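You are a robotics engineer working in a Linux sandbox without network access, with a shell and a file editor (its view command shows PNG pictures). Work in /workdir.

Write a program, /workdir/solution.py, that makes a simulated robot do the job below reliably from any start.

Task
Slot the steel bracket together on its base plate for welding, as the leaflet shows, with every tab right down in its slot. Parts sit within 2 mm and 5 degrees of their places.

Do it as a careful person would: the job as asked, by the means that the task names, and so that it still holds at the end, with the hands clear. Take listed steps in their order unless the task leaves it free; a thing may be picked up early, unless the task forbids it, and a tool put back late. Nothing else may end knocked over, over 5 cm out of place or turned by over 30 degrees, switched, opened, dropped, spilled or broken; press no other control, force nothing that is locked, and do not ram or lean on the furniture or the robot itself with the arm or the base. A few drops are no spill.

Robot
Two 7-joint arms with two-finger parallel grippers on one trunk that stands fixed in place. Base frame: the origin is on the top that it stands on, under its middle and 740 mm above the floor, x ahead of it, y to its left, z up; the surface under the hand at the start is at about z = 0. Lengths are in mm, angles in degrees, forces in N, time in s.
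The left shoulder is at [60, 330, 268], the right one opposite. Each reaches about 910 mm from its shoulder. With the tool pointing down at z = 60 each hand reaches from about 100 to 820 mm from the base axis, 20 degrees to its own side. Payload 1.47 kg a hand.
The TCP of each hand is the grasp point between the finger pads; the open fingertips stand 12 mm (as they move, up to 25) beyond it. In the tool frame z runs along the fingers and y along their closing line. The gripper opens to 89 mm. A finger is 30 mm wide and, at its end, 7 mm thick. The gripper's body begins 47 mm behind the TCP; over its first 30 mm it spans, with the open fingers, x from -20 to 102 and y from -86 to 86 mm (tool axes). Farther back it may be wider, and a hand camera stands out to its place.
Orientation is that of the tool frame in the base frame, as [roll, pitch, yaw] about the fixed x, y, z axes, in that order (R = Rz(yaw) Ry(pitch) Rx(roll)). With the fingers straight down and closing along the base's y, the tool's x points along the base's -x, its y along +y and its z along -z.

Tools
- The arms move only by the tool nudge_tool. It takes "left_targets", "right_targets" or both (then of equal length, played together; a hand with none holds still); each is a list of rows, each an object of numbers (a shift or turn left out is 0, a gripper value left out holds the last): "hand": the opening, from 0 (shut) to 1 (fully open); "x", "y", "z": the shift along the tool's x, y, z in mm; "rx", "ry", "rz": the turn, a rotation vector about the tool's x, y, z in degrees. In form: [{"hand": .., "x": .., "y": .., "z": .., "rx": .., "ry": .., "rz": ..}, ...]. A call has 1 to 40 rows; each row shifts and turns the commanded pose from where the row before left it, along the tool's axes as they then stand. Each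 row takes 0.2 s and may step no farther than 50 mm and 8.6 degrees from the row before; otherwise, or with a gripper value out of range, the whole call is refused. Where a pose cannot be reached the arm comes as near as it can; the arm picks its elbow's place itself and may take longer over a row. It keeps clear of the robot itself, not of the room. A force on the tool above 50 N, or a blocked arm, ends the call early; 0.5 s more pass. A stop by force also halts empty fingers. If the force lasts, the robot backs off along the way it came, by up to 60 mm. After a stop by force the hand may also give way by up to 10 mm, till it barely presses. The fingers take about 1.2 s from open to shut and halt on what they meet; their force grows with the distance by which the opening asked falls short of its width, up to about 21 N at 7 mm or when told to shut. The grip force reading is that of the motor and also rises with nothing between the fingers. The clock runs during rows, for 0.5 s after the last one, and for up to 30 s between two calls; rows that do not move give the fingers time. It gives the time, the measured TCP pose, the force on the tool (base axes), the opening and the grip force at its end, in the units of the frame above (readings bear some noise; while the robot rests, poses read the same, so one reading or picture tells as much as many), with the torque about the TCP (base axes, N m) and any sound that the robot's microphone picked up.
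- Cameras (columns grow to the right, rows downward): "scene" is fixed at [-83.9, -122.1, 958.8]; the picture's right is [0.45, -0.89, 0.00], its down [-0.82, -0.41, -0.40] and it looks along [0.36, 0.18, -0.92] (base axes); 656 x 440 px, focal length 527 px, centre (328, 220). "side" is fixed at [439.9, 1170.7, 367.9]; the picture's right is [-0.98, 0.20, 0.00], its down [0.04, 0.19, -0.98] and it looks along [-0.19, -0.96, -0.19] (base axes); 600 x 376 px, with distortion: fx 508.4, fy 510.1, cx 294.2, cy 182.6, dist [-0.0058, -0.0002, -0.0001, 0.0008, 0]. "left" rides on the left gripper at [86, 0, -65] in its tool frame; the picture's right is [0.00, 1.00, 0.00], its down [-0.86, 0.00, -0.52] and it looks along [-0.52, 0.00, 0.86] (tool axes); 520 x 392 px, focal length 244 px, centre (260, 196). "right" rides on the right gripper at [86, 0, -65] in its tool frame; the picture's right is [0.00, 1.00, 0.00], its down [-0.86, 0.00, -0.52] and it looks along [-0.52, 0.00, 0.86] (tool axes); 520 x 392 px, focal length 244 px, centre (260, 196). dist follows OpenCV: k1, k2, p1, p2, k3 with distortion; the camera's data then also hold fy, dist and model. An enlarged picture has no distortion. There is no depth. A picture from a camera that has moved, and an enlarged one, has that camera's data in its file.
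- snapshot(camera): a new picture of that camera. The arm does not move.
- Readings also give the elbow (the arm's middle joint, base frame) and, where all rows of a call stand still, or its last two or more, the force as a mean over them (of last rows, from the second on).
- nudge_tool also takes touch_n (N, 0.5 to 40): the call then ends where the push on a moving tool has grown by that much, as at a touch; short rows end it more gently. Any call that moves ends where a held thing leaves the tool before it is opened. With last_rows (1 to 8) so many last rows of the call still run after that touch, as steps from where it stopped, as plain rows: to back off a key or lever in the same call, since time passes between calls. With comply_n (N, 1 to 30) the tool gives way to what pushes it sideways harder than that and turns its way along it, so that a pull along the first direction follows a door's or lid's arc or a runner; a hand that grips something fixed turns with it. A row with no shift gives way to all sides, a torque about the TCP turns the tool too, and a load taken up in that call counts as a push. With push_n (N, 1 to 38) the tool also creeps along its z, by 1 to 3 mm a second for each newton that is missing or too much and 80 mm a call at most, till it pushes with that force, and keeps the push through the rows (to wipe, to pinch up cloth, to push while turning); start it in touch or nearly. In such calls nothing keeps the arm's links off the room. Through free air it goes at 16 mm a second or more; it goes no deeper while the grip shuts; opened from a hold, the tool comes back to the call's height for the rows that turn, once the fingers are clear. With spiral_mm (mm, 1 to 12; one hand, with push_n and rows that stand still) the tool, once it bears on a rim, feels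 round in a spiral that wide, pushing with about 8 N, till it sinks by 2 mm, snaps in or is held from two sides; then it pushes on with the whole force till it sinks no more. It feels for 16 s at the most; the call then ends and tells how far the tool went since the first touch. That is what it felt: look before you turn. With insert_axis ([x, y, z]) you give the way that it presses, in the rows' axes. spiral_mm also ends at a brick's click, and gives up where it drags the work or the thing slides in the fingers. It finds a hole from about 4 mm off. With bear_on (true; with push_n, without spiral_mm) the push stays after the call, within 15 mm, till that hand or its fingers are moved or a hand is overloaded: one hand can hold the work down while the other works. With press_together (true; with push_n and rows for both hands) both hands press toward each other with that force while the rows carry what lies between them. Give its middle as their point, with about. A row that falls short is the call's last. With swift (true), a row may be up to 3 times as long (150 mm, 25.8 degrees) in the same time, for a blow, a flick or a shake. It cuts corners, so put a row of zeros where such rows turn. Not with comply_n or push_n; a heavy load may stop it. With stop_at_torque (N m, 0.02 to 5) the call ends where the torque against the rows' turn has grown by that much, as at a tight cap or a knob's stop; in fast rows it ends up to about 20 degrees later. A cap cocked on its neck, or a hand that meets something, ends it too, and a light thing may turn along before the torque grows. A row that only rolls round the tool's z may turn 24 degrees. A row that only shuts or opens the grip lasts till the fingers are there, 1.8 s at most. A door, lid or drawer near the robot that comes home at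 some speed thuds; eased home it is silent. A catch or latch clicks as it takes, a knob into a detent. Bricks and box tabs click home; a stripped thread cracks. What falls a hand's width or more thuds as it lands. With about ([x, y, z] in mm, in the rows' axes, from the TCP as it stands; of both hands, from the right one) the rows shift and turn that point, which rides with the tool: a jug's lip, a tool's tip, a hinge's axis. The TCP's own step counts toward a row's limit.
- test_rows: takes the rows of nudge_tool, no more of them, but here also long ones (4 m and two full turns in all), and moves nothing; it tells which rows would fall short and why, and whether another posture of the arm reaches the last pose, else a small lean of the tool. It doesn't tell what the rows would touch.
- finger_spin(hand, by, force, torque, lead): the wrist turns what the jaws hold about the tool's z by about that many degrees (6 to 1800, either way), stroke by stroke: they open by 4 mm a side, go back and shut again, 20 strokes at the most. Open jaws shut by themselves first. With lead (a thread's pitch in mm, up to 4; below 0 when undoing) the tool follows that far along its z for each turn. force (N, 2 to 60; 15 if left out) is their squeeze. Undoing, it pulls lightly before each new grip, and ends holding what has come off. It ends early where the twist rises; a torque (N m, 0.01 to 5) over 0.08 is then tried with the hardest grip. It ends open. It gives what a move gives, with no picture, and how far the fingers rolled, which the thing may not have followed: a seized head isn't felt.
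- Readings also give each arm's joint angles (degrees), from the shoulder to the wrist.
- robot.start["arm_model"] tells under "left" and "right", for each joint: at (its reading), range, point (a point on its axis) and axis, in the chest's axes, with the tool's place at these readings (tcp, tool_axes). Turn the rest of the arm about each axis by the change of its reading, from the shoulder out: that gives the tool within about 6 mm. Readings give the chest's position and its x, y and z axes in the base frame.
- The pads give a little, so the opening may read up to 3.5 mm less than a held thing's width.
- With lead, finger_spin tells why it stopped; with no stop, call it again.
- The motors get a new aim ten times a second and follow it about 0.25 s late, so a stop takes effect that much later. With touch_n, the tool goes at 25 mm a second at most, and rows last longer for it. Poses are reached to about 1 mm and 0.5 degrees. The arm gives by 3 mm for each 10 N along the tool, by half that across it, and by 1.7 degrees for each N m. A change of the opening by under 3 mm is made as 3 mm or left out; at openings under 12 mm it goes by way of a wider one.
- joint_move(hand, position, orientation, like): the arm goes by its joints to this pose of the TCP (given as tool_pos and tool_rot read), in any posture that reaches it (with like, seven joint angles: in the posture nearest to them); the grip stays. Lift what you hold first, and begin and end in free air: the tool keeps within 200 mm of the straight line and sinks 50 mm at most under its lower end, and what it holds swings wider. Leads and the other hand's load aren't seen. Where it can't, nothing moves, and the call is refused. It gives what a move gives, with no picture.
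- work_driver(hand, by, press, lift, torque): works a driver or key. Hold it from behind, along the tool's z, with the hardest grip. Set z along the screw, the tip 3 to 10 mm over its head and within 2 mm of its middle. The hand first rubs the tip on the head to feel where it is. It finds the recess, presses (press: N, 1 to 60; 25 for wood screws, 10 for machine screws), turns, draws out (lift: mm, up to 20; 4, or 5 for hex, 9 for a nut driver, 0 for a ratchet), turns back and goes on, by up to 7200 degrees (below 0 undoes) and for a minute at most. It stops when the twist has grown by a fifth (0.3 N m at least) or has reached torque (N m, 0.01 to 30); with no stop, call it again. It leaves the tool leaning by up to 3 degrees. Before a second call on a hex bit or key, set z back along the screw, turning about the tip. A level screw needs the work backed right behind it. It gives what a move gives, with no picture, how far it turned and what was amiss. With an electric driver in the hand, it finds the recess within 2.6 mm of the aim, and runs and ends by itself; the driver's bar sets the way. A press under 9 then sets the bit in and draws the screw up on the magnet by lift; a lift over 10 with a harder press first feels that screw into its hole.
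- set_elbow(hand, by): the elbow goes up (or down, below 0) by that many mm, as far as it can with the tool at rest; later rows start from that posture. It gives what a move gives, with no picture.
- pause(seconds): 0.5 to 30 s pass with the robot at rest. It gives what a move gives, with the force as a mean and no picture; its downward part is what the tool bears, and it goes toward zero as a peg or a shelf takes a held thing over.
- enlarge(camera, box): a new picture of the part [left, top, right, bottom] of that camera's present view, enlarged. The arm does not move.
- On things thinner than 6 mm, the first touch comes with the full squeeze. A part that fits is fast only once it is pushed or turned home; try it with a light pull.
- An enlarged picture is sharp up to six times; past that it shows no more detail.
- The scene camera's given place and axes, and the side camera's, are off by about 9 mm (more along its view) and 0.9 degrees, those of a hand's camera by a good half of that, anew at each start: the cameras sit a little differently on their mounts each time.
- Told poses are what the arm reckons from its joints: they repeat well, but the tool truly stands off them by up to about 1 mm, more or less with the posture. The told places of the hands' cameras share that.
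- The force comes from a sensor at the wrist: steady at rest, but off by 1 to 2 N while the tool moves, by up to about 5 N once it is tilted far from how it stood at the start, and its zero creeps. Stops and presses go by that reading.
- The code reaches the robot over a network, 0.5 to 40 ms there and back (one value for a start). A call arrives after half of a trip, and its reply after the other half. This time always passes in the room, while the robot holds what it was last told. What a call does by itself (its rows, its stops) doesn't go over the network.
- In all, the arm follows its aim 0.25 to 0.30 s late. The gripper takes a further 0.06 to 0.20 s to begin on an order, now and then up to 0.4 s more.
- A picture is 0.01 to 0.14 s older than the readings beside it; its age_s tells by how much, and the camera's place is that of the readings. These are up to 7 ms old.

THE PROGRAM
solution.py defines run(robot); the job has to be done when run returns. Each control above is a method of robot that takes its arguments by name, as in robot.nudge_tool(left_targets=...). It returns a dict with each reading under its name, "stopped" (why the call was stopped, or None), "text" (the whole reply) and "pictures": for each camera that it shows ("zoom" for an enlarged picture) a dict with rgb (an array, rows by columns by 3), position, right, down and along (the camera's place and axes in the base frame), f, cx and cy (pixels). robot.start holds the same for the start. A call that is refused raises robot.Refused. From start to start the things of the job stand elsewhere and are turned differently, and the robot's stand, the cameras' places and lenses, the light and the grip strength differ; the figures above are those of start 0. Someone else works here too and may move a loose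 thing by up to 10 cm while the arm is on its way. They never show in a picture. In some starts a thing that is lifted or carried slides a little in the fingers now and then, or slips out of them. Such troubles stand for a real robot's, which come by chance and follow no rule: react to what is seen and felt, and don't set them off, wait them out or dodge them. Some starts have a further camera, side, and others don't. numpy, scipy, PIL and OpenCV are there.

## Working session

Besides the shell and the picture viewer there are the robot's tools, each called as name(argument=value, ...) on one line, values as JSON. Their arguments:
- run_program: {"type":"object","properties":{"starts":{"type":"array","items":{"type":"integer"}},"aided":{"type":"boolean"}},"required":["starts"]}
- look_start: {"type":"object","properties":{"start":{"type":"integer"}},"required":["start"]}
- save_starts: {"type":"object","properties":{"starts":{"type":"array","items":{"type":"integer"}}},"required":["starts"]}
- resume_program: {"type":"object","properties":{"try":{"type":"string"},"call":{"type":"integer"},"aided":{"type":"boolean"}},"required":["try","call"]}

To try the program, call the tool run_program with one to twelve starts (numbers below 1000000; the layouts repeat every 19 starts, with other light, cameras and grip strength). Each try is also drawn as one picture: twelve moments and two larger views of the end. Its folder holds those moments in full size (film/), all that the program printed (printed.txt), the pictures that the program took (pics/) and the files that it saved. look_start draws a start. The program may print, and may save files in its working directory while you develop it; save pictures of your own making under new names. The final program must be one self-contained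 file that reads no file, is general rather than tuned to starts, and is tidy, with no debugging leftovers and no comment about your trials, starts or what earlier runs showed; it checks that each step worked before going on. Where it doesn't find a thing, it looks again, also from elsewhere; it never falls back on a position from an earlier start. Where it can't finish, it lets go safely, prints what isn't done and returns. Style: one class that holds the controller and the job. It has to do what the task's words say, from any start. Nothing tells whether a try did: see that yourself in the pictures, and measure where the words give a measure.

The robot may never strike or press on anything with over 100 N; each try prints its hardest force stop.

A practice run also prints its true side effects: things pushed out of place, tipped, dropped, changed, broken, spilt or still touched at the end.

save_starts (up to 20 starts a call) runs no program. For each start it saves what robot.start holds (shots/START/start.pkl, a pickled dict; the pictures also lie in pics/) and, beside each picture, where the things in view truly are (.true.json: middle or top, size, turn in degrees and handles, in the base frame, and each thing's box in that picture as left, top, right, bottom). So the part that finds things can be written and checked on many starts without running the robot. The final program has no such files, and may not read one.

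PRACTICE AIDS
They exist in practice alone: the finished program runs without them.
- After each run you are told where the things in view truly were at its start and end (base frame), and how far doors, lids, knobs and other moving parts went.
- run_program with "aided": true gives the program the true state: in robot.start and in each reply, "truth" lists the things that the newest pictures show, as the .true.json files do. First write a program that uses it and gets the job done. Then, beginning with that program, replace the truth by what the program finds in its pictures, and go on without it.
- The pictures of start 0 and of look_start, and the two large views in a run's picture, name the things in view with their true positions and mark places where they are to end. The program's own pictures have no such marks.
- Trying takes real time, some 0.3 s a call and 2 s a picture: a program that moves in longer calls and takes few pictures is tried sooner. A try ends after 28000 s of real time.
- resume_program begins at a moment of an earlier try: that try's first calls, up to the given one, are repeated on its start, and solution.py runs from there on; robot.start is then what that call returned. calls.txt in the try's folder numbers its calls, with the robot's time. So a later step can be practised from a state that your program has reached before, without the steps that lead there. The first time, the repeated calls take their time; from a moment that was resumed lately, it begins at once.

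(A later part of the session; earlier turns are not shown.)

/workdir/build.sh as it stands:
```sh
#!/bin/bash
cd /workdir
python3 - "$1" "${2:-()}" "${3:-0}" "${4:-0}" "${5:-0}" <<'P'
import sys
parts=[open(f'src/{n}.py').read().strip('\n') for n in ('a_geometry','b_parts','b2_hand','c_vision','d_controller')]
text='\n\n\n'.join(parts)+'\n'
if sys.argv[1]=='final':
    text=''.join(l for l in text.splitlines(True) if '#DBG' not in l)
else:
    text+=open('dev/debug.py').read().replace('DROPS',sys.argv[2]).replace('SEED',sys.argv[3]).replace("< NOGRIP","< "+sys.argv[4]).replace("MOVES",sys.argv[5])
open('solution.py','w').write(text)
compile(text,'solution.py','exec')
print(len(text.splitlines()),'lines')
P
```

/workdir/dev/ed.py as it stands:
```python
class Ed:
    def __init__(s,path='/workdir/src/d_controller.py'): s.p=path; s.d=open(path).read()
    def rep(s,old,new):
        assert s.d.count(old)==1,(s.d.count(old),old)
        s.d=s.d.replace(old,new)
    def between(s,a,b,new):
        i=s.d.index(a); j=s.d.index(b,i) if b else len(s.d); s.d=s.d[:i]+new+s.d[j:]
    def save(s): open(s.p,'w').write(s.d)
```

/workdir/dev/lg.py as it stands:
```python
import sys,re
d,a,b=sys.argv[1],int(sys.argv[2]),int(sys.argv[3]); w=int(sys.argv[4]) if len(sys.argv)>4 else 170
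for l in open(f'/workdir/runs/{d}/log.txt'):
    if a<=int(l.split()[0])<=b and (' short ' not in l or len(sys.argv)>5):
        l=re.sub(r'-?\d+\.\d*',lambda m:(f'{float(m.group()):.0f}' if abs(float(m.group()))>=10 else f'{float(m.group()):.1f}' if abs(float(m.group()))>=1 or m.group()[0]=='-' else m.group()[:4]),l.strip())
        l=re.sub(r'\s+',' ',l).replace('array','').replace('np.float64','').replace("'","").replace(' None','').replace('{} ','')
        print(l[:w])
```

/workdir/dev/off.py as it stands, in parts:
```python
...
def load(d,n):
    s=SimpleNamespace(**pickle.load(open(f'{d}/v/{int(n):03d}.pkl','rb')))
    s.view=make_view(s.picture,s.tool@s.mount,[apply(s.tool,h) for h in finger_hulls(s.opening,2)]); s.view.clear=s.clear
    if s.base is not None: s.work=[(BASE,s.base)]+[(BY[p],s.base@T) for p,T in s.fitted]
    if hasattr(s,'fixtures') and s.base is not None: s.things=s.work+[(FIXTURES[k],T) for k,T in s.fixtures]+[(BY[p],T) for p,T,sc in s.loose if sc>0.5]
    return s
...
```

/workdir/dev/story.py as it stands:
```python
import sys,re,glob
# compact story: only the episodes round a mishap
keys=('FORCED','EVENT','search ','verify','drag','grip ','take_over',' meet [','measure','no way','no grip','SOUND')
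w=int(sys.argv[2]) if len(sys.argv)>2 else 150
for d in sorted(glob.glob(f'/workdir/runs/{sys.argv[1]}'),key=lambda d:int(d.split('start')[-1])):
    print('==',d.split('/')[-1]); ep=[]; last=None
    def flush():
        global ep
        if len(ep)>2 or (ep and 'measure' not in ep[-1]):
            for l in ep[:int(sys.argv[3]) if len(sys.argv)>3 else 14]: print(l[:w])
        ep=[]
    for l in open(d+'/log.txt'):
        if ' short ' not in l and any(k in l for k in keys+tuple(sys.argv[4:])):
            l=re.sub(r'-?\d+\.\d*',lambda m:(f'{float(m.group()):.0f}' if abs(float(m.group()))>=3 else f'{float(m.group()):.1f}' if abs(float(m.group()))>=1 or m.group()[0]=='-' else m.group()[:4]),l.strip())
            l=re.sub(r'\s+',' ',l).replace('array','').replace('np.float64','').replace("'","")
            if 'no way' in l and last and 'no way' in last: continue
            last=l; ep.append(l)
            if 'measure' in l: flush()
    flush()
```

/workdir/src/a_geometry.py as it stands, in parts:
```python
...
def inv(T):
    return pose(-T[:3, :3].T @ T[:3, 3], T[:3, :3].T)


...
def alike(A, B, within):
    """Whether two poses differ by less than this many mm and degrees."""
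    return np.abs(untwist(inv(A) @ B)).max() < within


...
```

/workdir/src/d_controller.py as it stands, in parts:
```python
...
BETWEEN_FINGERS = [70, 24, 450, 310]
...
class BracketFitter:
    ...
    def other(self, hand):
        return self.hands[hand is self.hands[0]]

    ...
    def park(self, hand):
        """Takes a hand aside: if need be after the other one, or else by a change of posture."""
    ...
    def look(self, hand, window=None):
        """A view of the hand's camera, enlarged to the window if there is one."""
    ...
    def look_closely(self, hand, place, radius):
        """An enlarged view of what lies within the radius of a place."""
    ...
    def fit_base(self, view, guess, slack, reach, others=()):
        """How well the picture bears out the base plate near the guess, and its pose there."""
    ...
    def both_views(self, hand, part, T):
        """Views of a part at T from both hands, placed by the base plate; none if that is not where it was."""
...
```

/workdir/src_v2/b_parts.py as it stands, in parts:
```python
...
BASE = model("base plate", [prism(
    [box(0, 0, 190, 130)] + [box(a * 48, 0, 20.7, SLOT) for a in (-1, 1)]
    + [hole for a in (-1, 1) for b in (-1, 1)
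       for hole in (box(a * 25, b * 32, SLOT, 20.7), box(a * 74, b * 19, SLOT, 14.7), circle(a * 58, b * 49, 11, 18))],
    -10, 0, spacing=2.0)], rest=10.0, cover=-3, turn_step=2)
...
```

```bash
cd /workdir && python3 dev/story.py '020_start16' 165 45 bumped "place failed" confirm | awk 'NR>1' | sed -n 1,140p | grep -v "^[0-9]* SOUND" | awk '$1>1100 || $1<460' | cut -c1-165
```

```text
82 confirm 12 long web 0.63 [261 215 15 0. 0. -0.0] (1, ([ 1.1, -0.0, 0.55]), -0.0, 0)
82 grip left [261 215 73 180 0. 180] tips [ 0. 0. 34] 6 24 True cost 0.33 beyond 0
87 confirm 13 long web 0.72 [261 214 15 0. 0. -0.2] (0, ([ 0.54, -0.6, 0.55]), -0.2, 0)
91 confirm 14 long web 0.78 [260 214 15 0. 0. -0.2] (0, ([ 0.21, -0.7, 0.55]), -0.2, 0)
97 FORCED base shift 12 0.00 0
102 play left 13 {touch_n: 5} [262 133 164 180 0.4 175] [ 0.2 -0.3 -0.1] 0.00 stopped in row 5 (left hand): the held thing left the tool; the commanded pose is now t
103 EVENT (long web, [261, 146, 34], -5, 0)
121 search 15 3 long web 0.51 [261 146 9 0.04 -0.1 175] [262 133 15 ] (1, ([ 0.43, -0.1, 1.1]), 0.4, 0)
146 verify 18 3 long web 0.62 [262 146 9 0.06 -0.1 176] [261 146 35] (0, ([0.6 , 0.34, 0.32]), 0.6, 0)
146 grip left [ 262 146 67 -180 -0.1 176] tips [ 0. 0. 34] 6 24 True cost 0.38 beyond 0
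160 confirm 21 long web 0.74 [261 146 9 -0.3 0.09 175] (0, ([ 0.02, -0.2, 0.32]), 0.3, 0)
165 confirm 22 long web 0.77 [261 146 9 -0.3 0.14 175 ] (0, ([-0.3, -0.1, 0.57]), 0.3, 0)
171 FORCED base shift 50 76 0
176 play left 12 {touch_n: 5} [252 65 164 180 0.3 172] [-0.4 0.2 -0.1] 0.00 stopped in row 5 (left hand): the held thing left the tool; the commanded pose is now the
177 EVENT (long web, [252, 78, 44], -8, 0)
191 search 23 3 long web 0.56 [253 79 18 -0.2 -0.5 172] [251 65 15 ] (1, ([ 1.2, 1.1, -0.6]), 0.5, 0)
222 verify 26 3 long web 0.56 [252 79 19 -0.0 -0.3 172] [253 79 43] (1, ([-0.1, 0.72, 1.0]), 0.2, 0)
222 grip left [252 79 78 180 -0.3 172] tips [ 0. 0. 34] 6 24 True cost 0.42 beyond 0
233 confirm 29 long web 0.71 [252 79 18 -0.3 0.08 172] (0, ([0.2 , 0.47, 0.17]), 0.2, 0)
237 confirm 30 long web 0.80 [252 78 18 -0.4 0.24 172] (0, ([0.01, 0.23, 0.21]), 0.2, 0)
259 place failed [242 -24 165 180 -0.2 168]
276 place failed [ 303 451 297 -180 -0.2 180]
352 search 34 3 long web 0.59 [257 77 18 0.07 0.02 172 ] [252 78 15 ] (1, ([0.98, 0.25, 0.13]), 0.4, 0)
383 verify 37 3 long web 0.52 [255 78 20 0.07 -0.3 -8 ] [257 77 44] (1, ([-0.8, 0.57, 1.4]), 0.2, 0)
383 grip left [255 78 78 180 0.29 172 ] tips [ 0. 0. 34] 6 24 True cost 0.42 beyond 0
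395 confirm 40 long web 0.73 [256 77 19 0.48 -0.1 -8] (0, ([-0.1, -0.1, 0.34]), 0.2, 0)
400 confirm 41 long web 0.78 [256 77 19 0.17 -0.1 -8] (0, ([-0.3, -0.5, 0.34]), 0.1, 0)
442 measure [46, 47] long web 0.71 [-0.5 0.38 -0.5 0.05 -0.0 0. ] (0, ([0.47, 0.2 , 0.41]), -0.3, 0)
457 confirm 48 cross rib 0.63 [ 260 -115 15 0. 0. 180] (0, ([-0.0, -0.1, 0.3 ]), -0.3, 0)
457 grip right [ 283 -115 68 180 0. 180] tips [-23 0. 29] 6 24 True cost 0.33 beyond 0
1115 measure [114, 115] end plate 0.73 [ 0.15 -0.2 -0.1 -0.2 -0.2 -0.4] (0, ([ 0.16, -0.3, 0.1 ]), 0.2, 0)
1131 confirm 116 end plate 0.81 [261 316 15 0. 0. 0.29] (1, ([ 0.89, 0.5 , -0.5]), 0.3, 0)
1131 grip left [ 284 316 52 -180 0. -180] tips [23 -0.0 13] 6 24 True cost 0.55 beyond 0
1135 confirm 117 end plate 0.79 [260 315 15 0. 0. -0.0] (0, ([ 0.07, -0.0 , -0.5]), -0.0, 0)
1141 confirm 118 end plate 0.77 [260 314 15 0. 0. -0.3] (1, ([-0.5, -1.0, -0.5]), -0.3, 0)
1146 FORCED base shift 25 0.00 -10
1166 place failed [ 193 74 144 -180 -0.2 -112]
1182 FORCED base shift 12 180 0
1182 place failed [ 299 450 301 180 0.3 -180]
1235 search 122 3 end plate 0.53 [263 317 14 2.7 -2.3 -1.5] [260 314 15 ] (3, ([ 2.1, 2.6, -1.3]), -1.5, 0)
1256 verify 125 3 end plate 0.55 [262 317 15 4 -0.8 -0.1] [262 317 28] (2, ([ 1.6, 2.5, -0.1]), -0.1, 0)
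1256 grip left [284 315 53 176 0.78 180] tips [23 -0.0 13] 6 24 True cost 1.0 beyond 0
1266 confirm 128 end plate 0.70 [261 316 15 3 -0.7 -0.1] (1, ([ 0.92, 1.6 , -0.5]), -0.1, 0)
1272 confirm 129 end plate 0.53 [261 315 14 2.2 0.46 0.08] (1, ([ 1.4, 0.85, -0.9 ]), 0.1, 0)
1317 measure [134, 135] end plate 0.71 [ 0.1 -0.1 -0.2 -0.1 -0.0 -0.4] (0, ([ 0.56, 0.01, -0.1]), 0.4, 0)
1331 confirm 136 top plate 0.84 [ 300 -250 12 0. 0. -0.3] (0, ([-0.3, -0.0, 0. ]), -0.3, 0)
1331 grip right [ 300 -250 26 180 0. 180] tips [ 0. 0. -8] 56 68 True cost 0.33 beyond 0
1335 confirm 137 top plate 0.79 [ 300 -250 12 0. 0. -0.2] (0, ([-0.0, 0.12, 0. ]), -0.2, 0)
1341 confirm 138 top plate 0.72 [ 300 -250 12 0. 0. -0.2 ] (0, ([0.04, 0.24, 0. ]), -0.2, 0)
1347 FORCED base shift 8 270 4
1368 place failed [ 279 26 111 -180 -0.1 172 ]
1386 place failed [ 297 -450 301 180 0.5 180]
1458 search 142 3 top plate 0.71 [ 298 -248 12 0.06 0.06 179] [ 300 -250 15 ] (0, ([0.02, 0.23, 0.18]), -0.4, 0)
1481 verify 145 3 top plate 0.77 [ 298 -248 12 0.21 0.36 179] [ 298 -248 16] (0, ([-0.1, 0.24, 0.1 ]), -0.4, 0)
1481 grip right [ 298 -248 26 -180 0.36 179] tips [ 0. 0. -8] 56 68 True cost 0.32 beyond 0
1492 confirm 148 top plate 0.75 [ 298 -248 12 0.09 0.13 179] (0, ([ 0.1 , 0.33, -0.2]), -0.4, 0)
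1498 confirm 149 top plate 0.69 [ 298 -248 12 -0.1 0.16 179] (0, ([ 0.19, 0.39, -0.1]), -0.4, 0)
1539 measure [154, 155] top plate 0.69 [-0.2 -0.2 -0.2 0.19 -0.1 0.05] (0, ([-0.0, -0.5, -0.1 ]), -0.4, 0)
1551 confirm 156 round boss 0.89 [ 265 -317 7 0. 0. 0.15] (1, ([-0.8, -0.1 , -0.8]), -15, 0)
1551 grip right [ 265 -317 35 180 0. 150] tips [0. 0. 3] 32 44 True cost 0.00 beyond 0
1556 confirm 157 round boss 0.88 [ 266 -317 7 0. 0. 0.17] (1, ([-0.4, -0.4, -0.8]), -15, 0)
1563 confirm 158 round boss 0.00 [ 265 -317 7 0. 0. 0.43] (98, ([ 91, -37, -0.8]), -18, 0)
1582 search 159 3 round boss 0.82 [ 174 -280 7 -0.3 0.43 0.9 ] [ 265 -317 15 ] (0, ([ 0.1 , 0.25, -0.5]), -17, 0)
1607 verify 162 3 round boss 0.74 [ 174 -280 7 -0.0 0.13 1.3] [ 174 -280 15] (0, ([ 0.05, -0.0, -0.7]), -17, 0)
1607 grip right [ 175 -279 37 -180 15 61] tips [-2.7 -5 6 ] 32 44 True cost 3 beyond 34
1619 confirm 165 round boss 0.82 [ 174 -281 7 -0.5 0.09 1.5 ] (1, ([ 0.02, -0.5, -0.9]), -16, 0)
1625 confirm 166 round boss 0.68 [ 174 -280 7 -0.8 0.19 4] (0, ([ 0.32, -0.4, -0.5]), -14, 0)
1631 FORCED base shift 5 90 -10
1635 play right 19 {touch_n: 5} [ 195 -220 133 180 16 78] [-0.3 -0.1 -0.7] 0.00 stopped in row 4 (right hand): the held thing left the tool; the commanded pose is no
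1636 EVENT
1649 search 167 3 round boss 0.07 [ 87 -285 31 138 26 168 ] [ 195 -221 15 ] (373, ([-330, -174, 10 ]), -56, 90)
1666 search 167 5 round boss 0.26 [ 265 -248 13 -66 31 -77] [ 195 -221 15 ] (205, ([-150, -141, -0.2]), 59, 90)
1721 search 177 3 round boss 0.14 [ 92 -268 23 71 -17 -14] [ 130 -170 15] (370, ([-331, -167, 10]), -58, 90)
1738 search 177 5 round boss 0.07 [ 104 -292 30 -140 -32 -24] [ 130 -170 15] (361, ([-312, -182, 9]), -68, 90)
1766 search 182 3 round boss 0.36 [ 423 -107 23 175 6 -1.6 ] [ 290 -170 15] (1, ([ 1.4, -0.6, 0.06]), -46, 90)
1790 verify 185 3 round boss 0.58 [ 416 -102 17 -91 12 -137] [ 422 -108 16] (0, ([ 0.06, -0.0, 0.96]), -0.8, 90)
1790 grip right [ 419 -104 32 -177 -1.3 134] tips [2.5 9 2.6 ] 32 44 False cost 5 beyond 0
1802 confirm 188 round boss 0.39 [ 416 -101 16 -91 15 -137] (0, ([0.36, 0.52, 0.09]), -0.9, 90)
1817 search 189 3 round boss 0.60 [ 416 -102 16 91 30 44] [ 416 -102 15 ] (0, ([ 0.18, -0.1, -0.3]), -0.1, 90)
1843 verify 192 3 round boss 0.56 [ 416 -102 16 91 31 44] [ 421 -107 16] (0, ([0.08, 0.16, 0.4 ]), -0.2, 90)
1843 grip right [ 418 -103 32 -179 -0.8 133] tips [ 5 -8 2.6 ] 32 44 False cost 5 beyond 0
1855 confirm 195 round boss 0.39 [ 416 -101 16 91 27 44] (0, ([0.09, 0.35, 0.14]), -0.0, 90)
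1867 search 196 3 round boss 0.27 [ 422 -103 10 -2.2 6 -1.0] [ 416 -102 15 ] (4, ([1.7, 4, 1.3]), -45, 90)
1883 search 196 5 round boss 0.56 [ 416 -102 16 91 -21 43] [ 416 -102 15 ] (0, ([0.03, 0.05, 0.29]), -0.8, 90)
1908 verify 201 3 round boss 0.59 [ 416 -102 17 -93 -55 -135] [ 421 -107 16] (0, ([0. , 0.2 , 0.47]), 1.4, 90)
1908 grip right [ 417 -105 32 175 -1.6 133 ] tips [-8 5 2.6 ] 32 44 False cost 5 beyond 0
1920 confirm 204 round boss 0.41 [ 416 -102 16 -93 -56 -134] (0, ([0.13, 0.24, 0.16]), 1.8, 90)
1927 confirm 205 round boss 0.42 [ 416 -101 16 -92 -54 -135] (0, ([-0.1, 0.35, 0.29]), 0.8, 90)
1948 meet [244 -4 176 31 -45 -91] giver [ 241 -13 188 -153 37 -50 ] taker [226 21 201 135 -0.8 0.22] tips [-0.0 -9 18 ]
1950 take_over 206 round boss 0.35 [-2.0 -0.0 1.4 -0.4 3 -0.1 ] (2, ([ 1.1, 1.8, -1.1]), -68, 52)
2004 measure [212, 213] round boss 0.74 [-0.2 -0.5 -0.0 -0.1 0.16 -0.0] (1, ([ 0.63, 0.06, -0.9]), -1.2, 0)
```

```bash
cd /workdir && python3 dev/lg.py 020_start13 630 760 170 | cut -c1-170 | head -60
```

```text
631 play left 44 [264 236 268 180 28 98] [-1.4 0.1 0.9] 89
633 play left 44 [262 230 268 180 28 105] [-1.3 -0.0 0.83] 89
633 base 72 0.35 [251 90 9.3 -0.1 -0.0 124] (13, ([-8.6, 11, -0.7]), 0.0, 0)
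633 base 73 0.36 [252 90 11 -0.1 0.01 124] (13, ([-7.8, 10 , 0.52]), 0.1, 0)
633 sight 72 end plate held 0.65 [ 0.44 0.06 -1.5 -0.3 -1.3 -0.3] (1, ([-0.5, -0.7, -1.6]), -0.4, 0) 2 [0.62, 0.67]
638 play right 23 {touch_n: 5} [ 313 40 89 180 1.0 -146] [ 0.7 0. -0.9] 5.9 stopped in row 16 (right hand): the force on the tool changed by as much as was asked; the com
638 base 74 0.30 [251 91 11 -0.0 -0.0 124] (15, ([-9.3, 12, 0.86]), 0.0, 0)
638 base 75 0.34 [250 93 10 -0.1 0.01 124] (17, ([-10, 14, 0.47]), 0.0, 0)
638 sight 74 end plate held 0.56 [-0.2 0.37 1.3 -0.1 0.69 -0.2] (1, ([-0.9, -1.0, 1.2]), -0.7, 1) 2 [0.59, 0.52]
639 play right 10 {touch_n: 5} [ 313 41 90 180 1.0 -146] [ 1.0 -0.3 -0.6] 5.9 stopped in row 2 (right hand): the force on the tool changed by as much as was asked; the co
640 play right 30 {touch_n: 5} [ 313 40 89 180 1.0 -146] [ 1.4 -1.0 -0.2] 5.9 stopped in row 4 (right hand): the force on the tool changed by as much as was asked; the co
640 ease 41
642 play right 5 {push_n: 7, insert_axis: [0.01, -0.0, 0.99]} [ 314 40 88 -180 0.8 -145] [ 1.9 -4.3 5.1] 5.9
642 ease 40
649 play right 5 {push_n: 10, insert_axis: [0.01, 0.00, 0.99], spiral_mm: 2} [ 321 31 56 178 3.9 -146] [ 3.2 -3.9 5.5] 5.9 stopped in row 5 (right hand): it sank and bear
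649 ease 7.6
650 play right 6 {touch_n: 5} [ 320 31 56 179 2.6 -146] [0.8 0.2 0.1] 5.9 stopped in row 3 (right hand): the force on the tool changed by as much as was asked; the comman
650 base 76 0.30 [251 90 10 -0.0 -0.0 124] (14, ([-8.9, 11, 0.44]), 0.1, 0)
650 place failed [ 320 31 56 179 2.6 -146]
653 play right 13 {touch_n: 20} [ 321 32 96 179 2.0 -146] [ 0.72 0. -1.2] 5.9
658 play right 21 [ 302 -449 301 -180 -0.3 -180] [ 0.48 -0.5 -1.0] 5.9
667 play left 47 [ 266 104 245 -180 -20 -154] [0.5 0.5 0.3] 89
669 play left 47 [ 266 91 243 -180 -25 180] [ 1.0 0.33 -0.3] 89
669 search_base 77 0.69 [260 79 10 0.19 -0.7 124]
669 place failed [ 302 -449 301 -180 -0.3 -180]
674 play right 13 {touch_n: 20} [ 302 -449 341 -180 -0.3 -180] [ 0.39 -0.1 -1.1] 5.9
676 play right 6 [ 300 -450 299 -180 0.1 180] [ 0.78 -0.1 -0.9] 5.9
677 play left 5 [ 275 79 243 180 -25 -180] [1.0 0.15 0.13] 89
677 search_base 78 0.71 [260 79 10 0.16 -0.1 124]
683 play left 15 [ 300 450 300 180 -0.3 -180] [-0.2 -0.1 0.46] 89
684 play right 3 {touch_n: 20} [ 300 -450 299 -180 0.1 180] [ 0.52 -0.0 -0.8] 5.9
699 play right 20 {touch_n: 5} [ 283 -164 144 180 -0.4 -180] [ 0.38 -0.4 -1.0] 5.9
703 play right 17 {touch_n: 5} [ 283 -165 72 180 -0.9 -180] [ 0.73 -0.3 -0.9] 5.9
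706 play right 16 {touch_n: 5} [ 283 -165 53 180 -0.9 -180] [ 0.7 -0.4 0.6] 5.9 stopped in row 15 (right hand): the force on the tool changed by as much as was asked; the
706 ease 1.6
708 play right 4 [ 283 -165 53 180 -0.9 -180] [ 0.62 -0.4 0.43] 16
713 play right 13 {touch_n: 6} [ 284 -166 150 180 -0.9 -180] [ 0.82 0.15 -0.1] 16
717 play right 12 [ 270 -174 199 -180 -23 145 ] [ 0.38 -0.3 0.26] 89
722 play right 26 [ 315 -171 190 -180 -1.2 -4.9] [ 0.51 -0.5 0.14] 89
730 play right 35 [ 227 -211 191 180 -1.3 -125] [ 0.64 -0.6 0.23] 89
730 search 79 3 end plate 0.65 [ 259 -164 14 1.9 -0.5 -0.0] [ 259 -166 15 ] (1, ([ 0.15, 0.86, -1.1]), -0.0, 0)
746 play right 17 [ 277 -172 174 180 -23 156] [ 0.31 -0.2 0.46] 89
752 play right 26 [ 296 -160 171 -180 -1.1 6.0 ] [ 0.41 -0.4 0.42] 89
755 play right 12 [ 274 -131 171 180 -1.2 66] [ 0.33 -0.4 0.09] 89
755 verify 82 3 end plate 0.76 [ 259 -165 15 0.09 0.14 0.27] [ 259 -164 28] (0, ([-0.3, 0.09, -0.6]), 0.3, 0)
755 ways 1018
755 grip right [ 282 -165 52 180 -0.1 -180] tips [23 -0.0 13] 6 24 True cost 0.68 beyond 0
```

```bash
cd /workdir && python3 - <<'P'
import sys; sys.path.insert(0,'dev')
from ed import Ed
e=Ed()
e.between('    def both_views(self, hand, part, T):','    def fit_held','''    def both_views(self, hand, part, T):
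        """Views of a part at T from both hands, placed by the base plate; none if that is not where it was."""
        views = [self.look(hand, BETWEEN_FINGERS)]
        if not self.other(hand).parked:
            views.append(self.look_closely(self.other(hand), (T[:3, 3] + self.base[:3, 3]) / 2 + (0, 0, 15), 95))
        scores, bases = zip(*(self.fit_base(view, self.base, (3, 3, 2, 0.2, 0.2, 1.5), 3.5, [(part, T)])
                              for view in views))
        for v, s, b in zip(views, scores, bases): self.log("   base", v.n, s, b, self.true(BASE, b))  #DBG
        if scores[0] < 0.3 or max(scores) < 0.47:
            return []
        self.base = bases[0]
        for view, base in zip(views, bases):
            view.camera = self.base @ inv(base) @ view.camera
        return [view for view, score in zip(views, scores) if score >= 0.3]

''')
e.rep('''        """Carries the held part to above a tool pose, higher up if it touches; tells whether it got there."""
''','''        """Carries the held part to above a tool pose, higher up if it touches; tells whether it got there."""
        self.park(self.other(hand))
''')
e.rep('''        self.park(self.other(hand))
        there = hand.load.source''','''        there = hand.load.source''')
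e.rep("(0.4 if item.views else 0.55)","(0.3 if item.views else 0.55)")
e.rep("if score > 0.3 and alike(planned, T, 10)","if score > 0.22 and alike(planned, T, 10)")
e.save()
P
./build.sh dev 2 5 0 1
```

```text
1587 lines
```

run_program(starts=[1,12,14,15,17,18], aided=true)

```text
start 1: the program ran to its end; ended at 1343 s after 582 calls; force stops 0; side effects: none; picture: runs/021_start1/film.png
truly, at the start (base frame, mm): slotted base plate middle [240.0, 79.0, 5.0], turned 162.0 degrees; long web middle [310.0, 265.0, 40.0], turned 0.0 degrees; cross rib middle [310.0, 315.0, 44.0], turned 0.0 degrees; end plate middle [310.0, 365.0, 29.0], turned 0.0 degrees; cross rib middle [310.0, -65.0, 44.0], turned 0.0 degrees; end plate middle [310.0, -115.0, 29.0], turned 0.0 degrees; top plate middle [350.0, -200.0, 16.0], turned 0.0 degrees; round boss middle [431.0, 118.0, 15.0], turned 106.0 degrees; leaflet middle [584.0, 86.0, 133.0], turned -91.0 degrees
truly, at the end (base frame, mm): slotted base plate middle [240.0, 79.0, 5.0], turned 162.0 degrees; long web middle [240.0, 79.0, 35.0], turned 162.0 degrees; cross rib middle [216.0, 87.0, 39.0], turned 72.0 degrees; end plate middle [170.0, 102.0, 24.0], turned 72.0 degrees; cross rib middle [264.0, 72.0, 39.0], turned -108.0 degrees; end plate middle [310.0, 57.0, 24.0], turned -108.0 degrees; top plate middle [240.0, 79.0, 74.0], turned -18.0 degrees; round boss middle [240.0, 79.0, 86.0], turned 103.0 degrees
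The bracket is fitted up, every part right down.

start 12: the program ran to its end; ended at 788 s after 387 calls; force stops 0; side effects: none; picture: runs/021_start12/film.png
truly, at the start (base frame, mm): slotted base plate middle [202.0, 57.0, 5.0], turned -134.0 degrees; long web middle [260.0, 215.0, 40.0], turned 0.0 degrees; cross rib middle [260.0, 265.0, 44.0], turned 0.0 degrees; end plate middle [260.0, 315.0, 29.0], turned 0.0 degrees; cross rib middle [260.0, -115.0, 44.0], turned 0.0 degrees; end plate middle [260.0, -165.0, 29.0], turned 0.0 degrees; top plate middle [300.0, -250.0, 16.0], turned 0.0 degrees; round boss middle [379.0, -88.0, 15.0], turned -86.0 degrees; leaflet middle [562.0, 46.0, 133.0], turned -92.0 degrees; parts bin middle [600.0, -420.0, 35.0], turned -87.0 degrees; arc screen middle [780.0, 50.0, 194.0], turned 0.0 degrees
truly, at the end (base frame, mm): slotted base plate middle [202.0, 57.0, 5.0], turned -134.0 degrees; long web middle [202.0, 57.0, 35.0], turned 46.0 degrees; cross rib middle [220.0, 75.0, 39.0], turned -44.0 degrees; end plate middle [254.0, 109.0, 24.0], turned -44.0 degrees; cross rib middle [184.0, 39.0, 39.0], turned -44.0 degrees; end plate middle [150.0, 4.0, 24.0], turned -44.0 degrees; top plate middle [202.0, 57.0, 74.0], turned 45.0 degrees; round boss middle [378.0, -88.0, 15.0], turned -85.0 degrees; parts bin middle [600.0, -420.0, 35.0], turned -87.0 degrees; parts bin middle [600.0, 520.0, 35.0], turned -93.0 degrees
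Stopped: it found no way there; nothing moved
Not done: round boss

start 14: the program ran to its end; ended at 1850 s after 1123 calls; force stops 0; side effects: none; picture: runs/021_start14/film.png
truly, at the start (base frame, mm): slotted base plate middle [224.0, 46.0, 5.0], turned 66.0 degrees; long web middle [260.0, 215.0, 40.0], turned 0.0 degrees; cross rib middle [260.0, 265.0, 44.0], turned 0.0 degrees; end plate middle [260.0, 315.0, 29.0], turned 0.0 degrees; cross rib middle [260.0, -115.0, 44.0], turned 0.0 degrees; end plate middle [260.0, -165.0, 29.0], turned 0.0 degrees; top plate middle [300.0, -250.0, 16.0], turned 0.0 degrees; round boss middle [420.0, -303.0, 15.0], turned 11.0 degrees; leaflet middle [520.0, 34.0, 133.0], turned -100.0 degrees; parts bin middle [600.0, -420.0, 35.0], turned -87.0 degrees; arc screen middle [780.0, 50.0, 194.0], turned 0.0 degrees
truly, at the end (base frame, mm): slotted base plate middle [224.0, 46.0, 5.0], turned 66.0 degrees; long web middle [224.0, 46.0, 35.0], turned 66.0 degrees; cross rib middle [234.0, 69.0, 39.0], turned -24.0 degrees; end plate middle [254.0, 113.0, 24.0], turned 156.0 degrees; cross rib middle [213.0, 23.0, 39.0], turned -24.0 degrees; end plate middle [194.0, -22.0, 24.0], turned -24.0 degrees; top plate middle [224.0, 46.0, 74.0], turned -114.0 degrees; round boss middle [224.0, 47.0, 86.0], turned 20.0 degrees; parts bin middle [600.0, -420.0, 35.0], turned -87.0 degrees; parts bin middle [600.0, 520.0, 35.0], turned -93.0 degrees
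The bracket is fitted up, every part right down.

start 15: the program ran to its end; ended at 842 s after 388 calls; force stops 0; side effects: none; picture: runs/021_start15/film.png
truly, at the start (base frame, mm): slotted base plate middle [250.0, 88.0, 5.0], turned -33.0 degrees; long web middle [260.0, 215.0, 40.0], turned 0.0 degrees; cross rib middle [260.0, 265.0, 44.0], turned 0.0 degrees; end plate middle [260.0, 315.0, 29.0], turned 0.0 degrees; cross rib middle [260.0, -115.0, 44.0], turned 0.0 degrees; end plate middle [260.0, -165.0, 29.0], turned 0.0 degrees; top plate middle [300.0, -250.0, 16.0], turned 0.0 degrees; round boss middle [218.0, -203.0, 15.0], turned 96.0 degrees; leaflet middle [521.0, 95.0, 133.0], turned -97.0 degrees; arc screen middle [780.0, 50.0, 194.0], turned 0.0 degrees; parts bin middle [600.0, -420.0, 35.0], turned -87.0 degrees; parts bin middle [600.0, 520.0, 35.0], turned -93.0 degrees
truly, at the end (base frame, mm): slotted base plate middle [250.0, 88.0, 5.0], turned -33.0 degrees; long web middle [250.0, 88.0, 35.0], turned -33.0 degrees; cross rib middle [229.0, 102.0, 39.0], turned 57.0 degrees; end plate middle [189.0, 129.0, 24.0], turned 56.0 degrees; cross rib middle [271.0, 74.0, 39.0], turned -124.0 degrees; end plate middle [312.0, 48.0, 24.0], turned -124.0 degrees; top plate middle [250.0, 88.0, 74.0], turned -33.0 degrees; round boss middle [249.0, 88.0, 86.0], turned 155.0 degrees; parts bin middle [600.0, -420.0, 35.0], turned -87.0 degrees; parts bin middle [600.0, 520.0, 35.0], turned -93.0 degrees
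The bracket is fitted up, every part right down.

start 17: the program ran to its end; ended at 2006 s after 1048 calls; force stops 0; side effects: sb rib0 was dropped, not set down; picture: runs/021_start17/film.png
truly, at the start (base frame, mm): slotted base plate middle [318.0, 97.0, 5.0], turned 127.0 degrees; long web middle [310.0, 265.0, 40.0], turned 0.0 degrees; cross rib middle [310.0, 315.0, 44.0], turned 0.0 degrees; end plate middle [310.0, 365.0, 29.0], turned 0.0 degrees; cross rib middle [310.0, -65.0, 44.0], turned 0.0 degrees; end plate middle [310.0, -115.0, 29.0], turned 0.0 degrees; top plate middle [350.0, -200.0, 16.0], turned 0.0 degrees; round boss middle [160.0, -202.0, 15.0], turned -31.0 degrees; leaflet middle [586.0, 225.0, 133.0], turned -102.0 degrees; parts bin middle [650.0, -370.0, 35.0], turned -87.0 degrees; arc screen middle [830.0, 100.0, 194.0], turned 0.0 degrees
truly, at the end (base frame, mm): slotted base plate middle [318.0, 97.0, 5.0], turned 127.0 degrees; long web middle [318.0, 97.0, 35.0], turned -53.0 degrees; cross rib middle [303.0, 117.0, 39.0], turned 37.0 degrees; end plate middle [273.0, 156.0, 24.0], turned 37.0 degrees; cross rib middle [449.0, 489.0, 3.0], turned -9.0 degrees; end plate middle [363.0, 38.0, 24.0], turned 37.0 degrees; top plate middle [318.0, 98.0, 74.0], turned -53.0 degrees; round boss middle [319.0, 98.0, 85.0], turned 21.0 degrees; leaflet middle [586.0, 225.0, 133.0], turned -102.0 degrees
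Not done: cross rib

start 18: the program ran to its end; ended at 1494 s after 659 calls; force stops 0; side effects: none; picture: runs/021_start18/film.png
truly, at the start (base frame, mm): slotted base plate middle [224.0, 32.0, 5.0], turned 148.0 degrees; long web middle [260.0, 215.0, 40.0], turned 0.0 degrees; cross rib middle [260.0, 265.0, 44.0], turned 0.0 degrees; end plate middle [260.0, 315.0, 29.0], turned 0.0 degrees; cross rib middle [260.0, -115.0, 44.0], turned 0.0 degrees; end plate middle [260.0, -165.0, 29.0], turned 0.0 degrees; top plate middle [300.0, -250.0, 16.0], turned 0.0 degrees; round boss middle [434.0, -122.0, 15.0], turned 9.0 degrees; leaflet middle [514.0, 134.0, 133.0], turned -93.0 degrees; arc screen middle [780.0, 50.0, 194.0], turned 0.0 degrees
truly, at the end (base frame, mm): slotted base plate middle [224.0, 32.0, 5.0], turned 148.0 degrees; long web middle [224.0, 32.0, 35.0], turned -31.0 degrees; cross rib middle [202.0, 45.0, 39.0], turned 58.0 degrees; end plate middle [161.0, 71.0, 24.0], turned 58.0 degrees; cross rib middle [245.0, 19.0, 39.0], turned 58.0 degrees; end plate middle [287.0, -6.0, 24.0], turned -122.0 degrees; top plate middle [224.0, 33.0, 74.0], turned -32.0 degrees; round boss middle [224.0, 33.0, 86.0], turned -8.0 degrees; parts bin middle [600.0, -420.0, 35.0], turned -87.0 degrees; parts bin middle [600.0, 520.0, 35.0], turned -93.0 degrees; leaflet middle [523.0, 137.0, 133.0], turned -91.0 degrees
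The bracket is fitted up, every part right down.
```

```bash
cd /workdir; tail -22 runs/021_start12/log.txt | sed -E 's/ +/ /g' | cut -c1-250
```

```text
758 play right 3 {'touch_n': 8} [236.7 20.7 199.5 179.9 0.4 156.1] [ 0.01 -0.42 -1.33] 31.90 None
759 play right 3 {'touch_n': 20} [236.8 20.7 199.5 179.9 0.4 156.1] [ 0.06 -0.36 -1.39] 31.90 None
768 play right 13 {'touch_n': 5} [377.9 -88.1 131.9 179.7 0.3 150.1] [ 0.02 -0.27 -1.18] 31.90 None
772 play right 18 {'touch_n': 5} [ 378.6 -88.5 54.5 -179.6 0.2 150.1] [ 0.03 -0.41 -1.18] 31.90 None
775 play right 16 {'touch_n': 5} [ 378.1 -88.7 35.6 -179.6 0.2 150. ] [ 0.07 -0.49 -1.13] 31.90 None
775 ease 0.60
777 play right 4 {} [ 378.1 -88.7 35.6 -179.6 0.2 150. ] [ 0.02 -0.49 0.02] 42.30 None
782 play right 14 {'touch_n': 6} [ 378. -88.6 150. -179.6 0.2 150. ] [ 0.01 -0.5 0.24] 42.30 None
782 short right [ 300. -450. 300. 180. 0. 180.] right hand would fall short: row 4, 5, 6 (row 4: joint 3, 7 at its end (1 is at the shoulder); short by 24.0 mm and 2.0 degrees; another posture of th
782 short right [ 300. -450. 300. 180. 0. 180.] right hand would fall short: row 8, 9, 10 (row 8: joint 1, 7 at its end (1 is at the shoulder); short by 24.0 mm and 1.0 degrees; another posture of t
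782 no way right [ 300. -450. 300. 180. 0. 180.]
782 short right [ 300. -450. 300. 180. 0. 180.] right hand would fall short: row 4, 5, 6 (row 4: joint 3, 7 at its end (1 is at the shoulder); short by 25.0 mm and 2.0 degrees; another posture of th
782 short right [ 300. -450. 300. 180. 0. 180.] right hand would fall short: row 9, 10, 11 (row 9: joint 1, 7 at its end (1 is at the shoulder); short by 24.0 mm and 1.0 degrees; another posture of 
782 no way right [ 300. -450. 300. 180. 0. 180.]
782 short right [ 300. -450. 300. 180. 0. 180.] right hand would fall short: row 4, 5, 6 (row 4: joint 3, 7 at its end (1 is at the shoulder); short by 24.0 mm and 2.0 degrees; another posture of th
782 short right [ 300. -450. 300. 180. 0. 180.] right hand would fall short: row 8, 9, 10 (row 8: joint 1, 7 at its end (1 is at the shoulder); short by 24.0 mm and 1.0 degrees; another posture of t
782 no way right [ 300. -450. 300. 180. 0. 180.]
782 short right [ 300. -450. 300. 180. 0. 180.] right hand would fall short: row 4, 5, 6 (row 4: joint 3, 7 at its end (1 is at the shoulder); short by 25.0 mm and 2.0 degrees; another posture of th
782 short right [ 300. -450. 300. 180. 0. 180.] right hand would fall short: row 9, 10, 11 (row 9: joint 1, 7 at its end (1 is at the shoulder); short by 24.0 mm and 1.0 degrees; another posture of 
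782 no way right [ 300. -450. 300. 180. 0. 180.]
782 joint_move right [ 378. -88.6 150. -179.6 0.2 150. ]
786 play right 4 {'touch_n': 8} [ 377.8 -88.9 199.7 -179.6 0.2 150. ] [ 0.06 -0.53 0.18] 42.30 None
```

```bash
cd /workdir && python3 dev/story.py '021_start17' 150 70 bumped "place failed" | grep -v "^[0-9]* SOUND" | head -90
```

```text
== 021_start17
80 grip left [ 310 265 73 180 0. -180] tips [ 0. 0. 34] 6 24 True cost 0.33 beyond 0
95 FORCED base shift 25 180 4
115 place failed [333 77 163 180 -0.5 131]
132 FORCED base shift 25 90 0
154 play left 23 {touch_n: 5} [ 300 130 182 -180 -0.1 134] [-0.1 -0.2 0. ] 0.00 stopped in row 18 (left hand): the held thing left the tool; the comma
155 EVENT (long web, [301, 142, 44], -44, 0)
175 search 18 3 long web 0.67 [300 142 17 0.18 0.74 -44] [300 130 15 ] (1, ([-0.5, -0.2, -1.6]), 0.4, 0)
199 verify 21 3 long web 0.68 [301 142 18 0.26 0.03 136] [300 142 42] (0, ([ 0.18, 0.52, -0.3]), 0.4, 0)
199 grip left [ 301 143 77 -180 0.03 136] tips [ 0. 0. 34] 6 24 True cost 0.82 beyond 0
236 place failed [298 82 164 180 0.1 127]
307 measure [33, 34] long web 0.73 [ 0.07 -0.1 -0.5 -0.3 0.01 -0.2] (1, ([-1.4, 0.22, 0.22]), -0.2, 0)
322 grip right [ 333 -65 68 -180 0. -180 ] tips [23 -0.0 29] 6 24 True cost 0.33 beyond 0
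338 FORCED base shift 100 133 0
353 place failed [ 334 -8 160 -180 0.3 -143 ]
451 measure [49, 50] cross rib 0.72 [-0.5 -0.0 -0.4 -0.3 0.08 -0.1] (0, ([0.41, 0.73, 0.03]), -0.1, 0)
467 grip left [ 333 315 68 180 0. -180] tips [-23 0. 29] 6 24 True cost 0.33 beyond 0
482 FORCED base shift 100 96 0
503 place failed [ 250 62 159 180 0.3 -143]
509 FORCED cross rib [ 266 192 253 180 -0.1 -155]
509 EVENT (long web, [318, 97, 35], -53, 0) (cross rib, [241, 162, 12], 51, 79)
530 search 56 3 cross rib 0.75 [219 180 6 79 3 52] [245 182 15 ] (0, ([ 0.48, 0.65, -0.2 ]), 0.6, 79)
557 verify 59 3 cross rib 0.82 [218 180 6 79 3 51] [241 163 12 ] (0, ([ 0.02, 0.58, -0.7]), 0.5, 79)
557 grip left [ 242 163 28 -169 -3 -129] tips [-0.0 -2.5 34] 68 80 False cost 5 beyond 0
584 search 63 3 cross rib 0.76 [219 180 6 79 2.9 52] [218 180 15 ] (1, ([ 0.83, 0.72, -0.0 ]), 0.6, 79)
610 verify 66 3 cross rib 0.83 [ 218 180 5 -79 -3 -129] [242 163 12 ] (0, ([-0.1, 0.41, -0.7 ]), 0.5, 79)
610 grip left [ 241 162 32 -168 11 -126] tips [-4 -1.3 34] 68 80 False cost 6 beyond 0
642 search 70 3 cross rib 0.78 [ 218 180 6 -79 -3 -128] [218 180 15 ] (0, ([ 0.38, 0.4 , -0.6]), 0.7, 79)
664 verify 73 3 cross rib 0.82 [ 218 180 6 -79 -3 -128] [241 162 11] (0, ([ 0.31, 0.66, -0.6 ]), 0.6, 79)
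664 grip left [ 218 144 28 -169 -3 -128] tips [30 2.5 26] 68 80 False cost 6 beyond 0
688 search 77 3 cross rib 0.77 [219 180 6 79 3.0 52] [218 180 15 ] (0, ([ 0.44, 0.61, -0.2]), 0.6, 79)
711 verify 80 3 cross rib 0.79 [219 181 6 79 2.6 52 ] [241 163 12] (1, ([ 0.65, 0.88, -0.1]), 0.6, 79)
711 grip left [ 241 161 32 -168 -17 -131] tips [-8 1.3 34] 68 80 False cost 6 beyond 0
742 search 84 3 cross rib 0.76 [218 180 6 79 3 52] [219 181 15 ] (0, ([ 0.03, 0.05, -0.4]), 0.5, 79)
768 verify 87 3 cross rib 0.82 [ 218 180 6 -79 -4 -129] [241 162 12] (0, ([-0.4, -0.2, -0.6]), 0.2, 79)
768 grip left [ 216 143 31 -168 10 -126] tips [26 -0.2 26] 68 80 False cost 6 beyond 0
794 play left 17 {} [ 269 36 196 -139 -0.5 -173] [-0.6 0.3 0.2] 19 stopped in row 13 (left hand): the held thing left the tool; the commanded pose is 
795 EVENT (long web, [318, 97, 35], -53, 0) (cross rib, [254, 15, 9], 90, 85) (cross rib, [333, 77, 39], 37, 0)
808 search 92 3 cross rib 0.55 [334 78 9 0.12 -0.4 38] [296 20 15 ] (1, ([ 1.1, 1.1, -0.4]), 0.6, 0)
836 verify 95 3 cross rib 0.60 [ 334 78 9 -0.3 0.13 -143 ] [334 78 39] (1, ([ 0.85, 0.63, -0.1]), 0.0, 0)
836 grip left [ 352 91 63 180 0.13 -143 ] tips [-23 0. 29] 6 24 True cost 0.08 beyond 0
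872 place failed [ 249 62 159 180 0. -143]
878 play left 16 {} [ 300 450 300 -180 0.3 -180 ] [-0.2 1.2 0.37] 0.00 stopped in row 15 (left hand): the held thing left the tool; the commanded pose
880 EVENT (end plate, [310, 365, 29], 0.0, 0)
900 search 102 3 cross rib 0.14 [286 360 26 85 -5 83] [277 450 15 ] (190, ([-134, -133, 25]), -88, 90)
919 search 102 5 cross rib 0.12 [340 351 25 -91 -0.1 82] [277 450 15 ] (193, ([-138, -134, 22]), -89, 90)
976 search 112 3 cross rib 0.13 [341 321 32 96 0.5 159] [290 340 15] (172, ([ -97, -140, 26]), -12, 90)
995 search 112 5 cross rib 0.03 [282 348 31 91 -4 102] [290 340 15] (194, ([-138, -135, 28]), -69, 90)
1025 search 117 3 cross rib 0.28 [ 71 339 7 -89 -0.6 -135] [130 340 15] (344, ([-162, 303 , -1.6]), -44, 85)
1044 search 117 5 cross rib 0.27 [ 65 329 28 -112 -21 -120] [130 340 15] (341, ([-167 , 297, 9]), -30, 85)
1071 search 122 3 cross rib 0.26 [548 293 9 93 10 -35] [450 340 15] (234, ([ 82, -220, 5]), -26, 90)
1087 search 122 5 cross rib 0.22 [ 496 244 10 -71 2.4 -100] [450 340 15] (261, ([ 75 , -250, 16]), 89, 90)
1110 search 127 3 cross rib 0.17 [235 67 8 82 -6 67] [290 170 15] (41, ([ 8, 41, 2.5]), -23, 85)
1131 search 127 5 cross rib 0.01 [ 329 237 18 -90 20 -113] [290 170 15] (234, ([102, 211, 9]), -23, 85)
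1161 search 132 3 cross rib 0.01 [ 78 267 13 100 3.0 -178] [130 170 15] (332, ([-177, 281, -0.6]), -88, 85)
1177 search 132 5 cross rib 0.25 [ 75 321 33 -108 -29 166] [130 170 15] (338, ([-190, 280, 16]), 76, 85)
1205 search 137 3 cross rib 0.29 [531 183 8 81 -10 -31 ] [450 170 15] (298, ([261, 144, 4]), 59, 85)
1223 search 137 5 cross rib 0.21 [466 96 8 -84 9 -100] [450 170 15] (252, ([241, 76, 1.6]), -10, 85)
1248 search 142 3 cross rib 0.81 [225 15 6 85 -4 90] [290 0 15] (0, ([ 0.29, -0.0, -0.8]), 0.1, 85)
1275 verify 145 3 cross rib 0.84 [225 15 5 85 -3 90] [254 15 8] (1, ([ 0.13, -0.1, -1.3]), 0.2, 85)
1275 grip left [ 257 13 28 -175 18 -88 ] tips [ 4 1.3 34] 68 80 False cost 7 beyond 0
1308 meet [239 26 165 -59 -15 173] giver [ 244 5 197 -150 -1.9 -179] taker [279 -27 183 121 -15 173] tips [-40 0. 31]
1310 take_over 150 cross rib 0.64 [ 1.1 -0.8 0.39 -0.3 -0.8 -0.6] (0, ([0.07, 0.64, 0.75]), 0.4, 59)
1392 measure [160, 161] cross rib 0.73 [-0.5 -0.3 -0.4 -0.3 0.04 0.01] (0, ([ 0.06, 0.7 , -0.2]), -0.1, 0)
1406 grip right [ 333 -115 52 180 0. 180] tips [23 -0.0 13] 6 24 True cost 0.55 beyond 0
1422 FORCED base shift 12 90 4
1441 place failed [ 374 49 145 180 0.4 -139]
1460 FORCED base shift 8 132 0
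1498 place failed [ 380 45 144 -180 0.1 -143 ]
1574 search 171 3 end plate 0.64 [ 312 -115 15 -1.1 0.32 -0.1] [ 310 -115 15 ] (1, ([-0.4 , -1.0, -0.7]), -0.1, 0)
1596 verify 174 3 end plate 0.66 [ 312 -114 15 1.1 -0.1 -0.2] [ 312 -115 28] (0, ([-0.1, -0.6, -0.4 ]), -0.2, 0)
1596 grip right [ 335 -115 53 179 0.09 180] tips [23 -0.0 13] 6 24 True cost 0.71 beyond 0
1656 measure [183, 184] end plate 0.70 [-0.3 0.03 -0.2 0.19 0.02 0.08] (0, ([ 0.05, 0.55, -0.3 ]), 0.0, 0)
1672 grip left [ 332 365 52 -180 0. -179] tips [23 -0.0 13] 6 24 True cost 0.55 beyond 0
1688 FORCED base shift 8 180 -10
1707 place failed [ 310 168 143 180 0.2 -153]
1773 measure [195, 196] end plate 0.75 [-0.2 0.46 -0.2 0.33 0.05 0.07] (0, ([ 0.55, -0.6, -0.3]), 0.2, 0)
1787 grip right [ 350 -200 26 180 0. 180] tips [ 0. 0. -8] 56 68 True cost 0.33 beyond 0
1803 FORCED base shift 25 0.00 4
1826 place failed [304 117 111 180 -0.2 131]
1897 measure [207, 208] top plate 0.77 [ 0.57 -0.6 -0.2 -0.2 -0.4 -0.3] (0, ([ 0.58, -0.5, -0.1]), -0.3, 0)
```

```bash
cd /workdir && python3 dev/lg.py 021_start12 700 760 200 | cut -c1-200 | tail -32; grep "short right" runs/021_start12/log.txt | tail -1 | cut -c1-400; tail -12 runs/021_start12/calls.txt | cut -c1-200
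```

```text
702 play left 42 [ 300 450 300 -180 0. -180] [0.9 0.4 0. ] 89
703 play left 42 [ 300 450 300 -180 0. -180] [ 0.84 0.26 -0.1] 89
706 play right 13 [ 368 -74 203 -180 -25 -180] [-0.2 0.08 0.07] 88
706 confirm 88 round boss 0.91 [379 -89 7.0 0. 0. -0.1] (1, ([-0.5, -0.5, -0.8]), 86, 0)
706 ways 11712
706 grip right [379 -89 35 180 0. 150] tips [0. 0. 3.0] 32 44 True cost 0.00 beyond 0
710 play right 11 [ 379 -89 125 -180 -0.1 150] [ 0.05 0.1 -0.2] 88
712 play right 4 [ 379 -88 125 -180 -0.1 150] [-0.2 -0.2 0.18] 45
712 confirm 89 round boss 0.93 [378 -88 7.0 0. 0. -0.2] (1, ([-0.6, -0.2, -0.8]), 86, 0)
713 play right 3 [ 378 -88 125 -180 -0.1 150] [-0.2 -0.2 0. ] 45
718 play right 22 {touch_n: 6} [378 -88 35 180 0.3 150 ] [-0.0 -0.1 0.06] 45
718 confirm 90 round boss 0.84 [378 -88 7.0 0. 0. 0.14] (1, ([-0.7, -0.2, -0.8]), 86, 0)
720 play right 4 [378 -88 35 180 0.3 150 ] [-0.1 -0.2 0.25] 32
724 play right 15 [378 -88 133 180 0.3 150 ] [-0.2 -0.4 -1.1] 32
724 FORCED base shift 50 270 -10
725 play right 3 {touch_n: 20} [378 -88 133 180 0.3 150] [-0.1 -0.2 -1.2 ] 32
733 play right 12 {touch_n: 5} [237 21 132 180 0.4 156] [-0.1 -0.3 -1.2] 32
742 play left 42 [237 216 268 180 28 90] [0.9 0. 0.1] 89
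743 play left 42 [237 216 268 180 28 90 ] [ 0.89 -0.1 -0.0] 89
743 base 91 0.09 [237 21 12 -0.1 0. 37] (50, ([ 35, -36, 2.3]), -8.7, 0)
743 base 92 -0.1 [238 21 8.5 -0.0 0.01 37] (50, ([ 36, -36, -1.5 ]), -9.1, 0)
743 place failed [237 21 132 180 0.4 156]
746 play right 13 {touch_n: 20} [237 21 172 180 0.4 156] [-0.2 -0.4 -1.4 ] 32
746 no way right [ 300 -450 300 180 0. 180]
746 no way right [ 300 -450 300 180 0. 180]
754 play left 42 [301 449 300 180 0.1 180] [ 1.1 -0.2 -0.5] 89
755 play left 42 [301 449 300 180 0.1 180] [ 1.1 -0.3 -0.3] 89
755 no way right [ 300 -450 300 180 0. 180]
755 no way right [ 300 -450 300 180 0. 180]
755 joint_move right [237 21 172 180 0.4 156]
758 play right 3 {touch_n: 8} [237 21 200 180 0.4 156] [ 0.01 -0.4 -1.3] 32
759 play right 3 {touch_n: 20} [237 21 200 180 0.4 156] [ 0.06 -0.4 -1.4] 32
782       short right [ 300. -450.  300.  180.    0.  180.] right hand would fall short: row 9, 10, 11 (row 9: joint 1, 7 at its end (1 is at the shoulder); short by 24.0 mm and 1.0 degrees; another posture of 
375 776.9 s nudge_tool
376 782.5 s nudge_tool
377 782.5 s test_rows
378 782.5 s test_rows
379 782.5 s test_rows
380 782.5 s test_rows
381 782.5 s test_rows
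382 782.5 s test_rows
383 782.5 s test_rows
384 782.5 s test_rows
385 785.5 s nudge_tool
386 788.4 s joint_move
```

```bash
cd /workdir && cat > solution.py <<'P'
import numpy as np
def run(robot):
    s=robot.start
    for h in ('left','right'): print(h, s[h+'_joint angles'], s[h+'_elbow'], s[h+'_tool_pos'], s[h+'_tool_rot'])
    try: print([(j['at'],j['range']) for j in s['arm_model']['right']['joints']])
    except Exception as e: print('model', e, list(s))
    like=[80.5, -30.2, -50.7, 129.0, -24.1, 72.8, -138.5]
    def st(r): print('   ',r['stopped'], r['right_joint angles'], r['right_elbow'], r['right_tool_pos'])
    def test():
        t=robot.test_rows(right_targets=[{'z':-80},{'x':0,'y':-0}])['text']; print(t[:300])
    for by in (100,-100):
        try: r=robot.set_elbow(hand='right',by=by); print('elbow',by); st(r)
        except robot.Refused as e: print('ref',e)
    for pos,lk in (([300,-450,300],None),([400,-200,260],like),([300,-450,300],like)):
        try:
            kw=dict(like=lk) if lk else {}
            r=robot.joint_move(hand='right',position=pos,orientation=[180,0,180],**kw); print(pos,lk is not None); st(r)
        except robot.Refused as e: print('ref',pos,lk is not None,e)
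P
```

```text
(no output)
```

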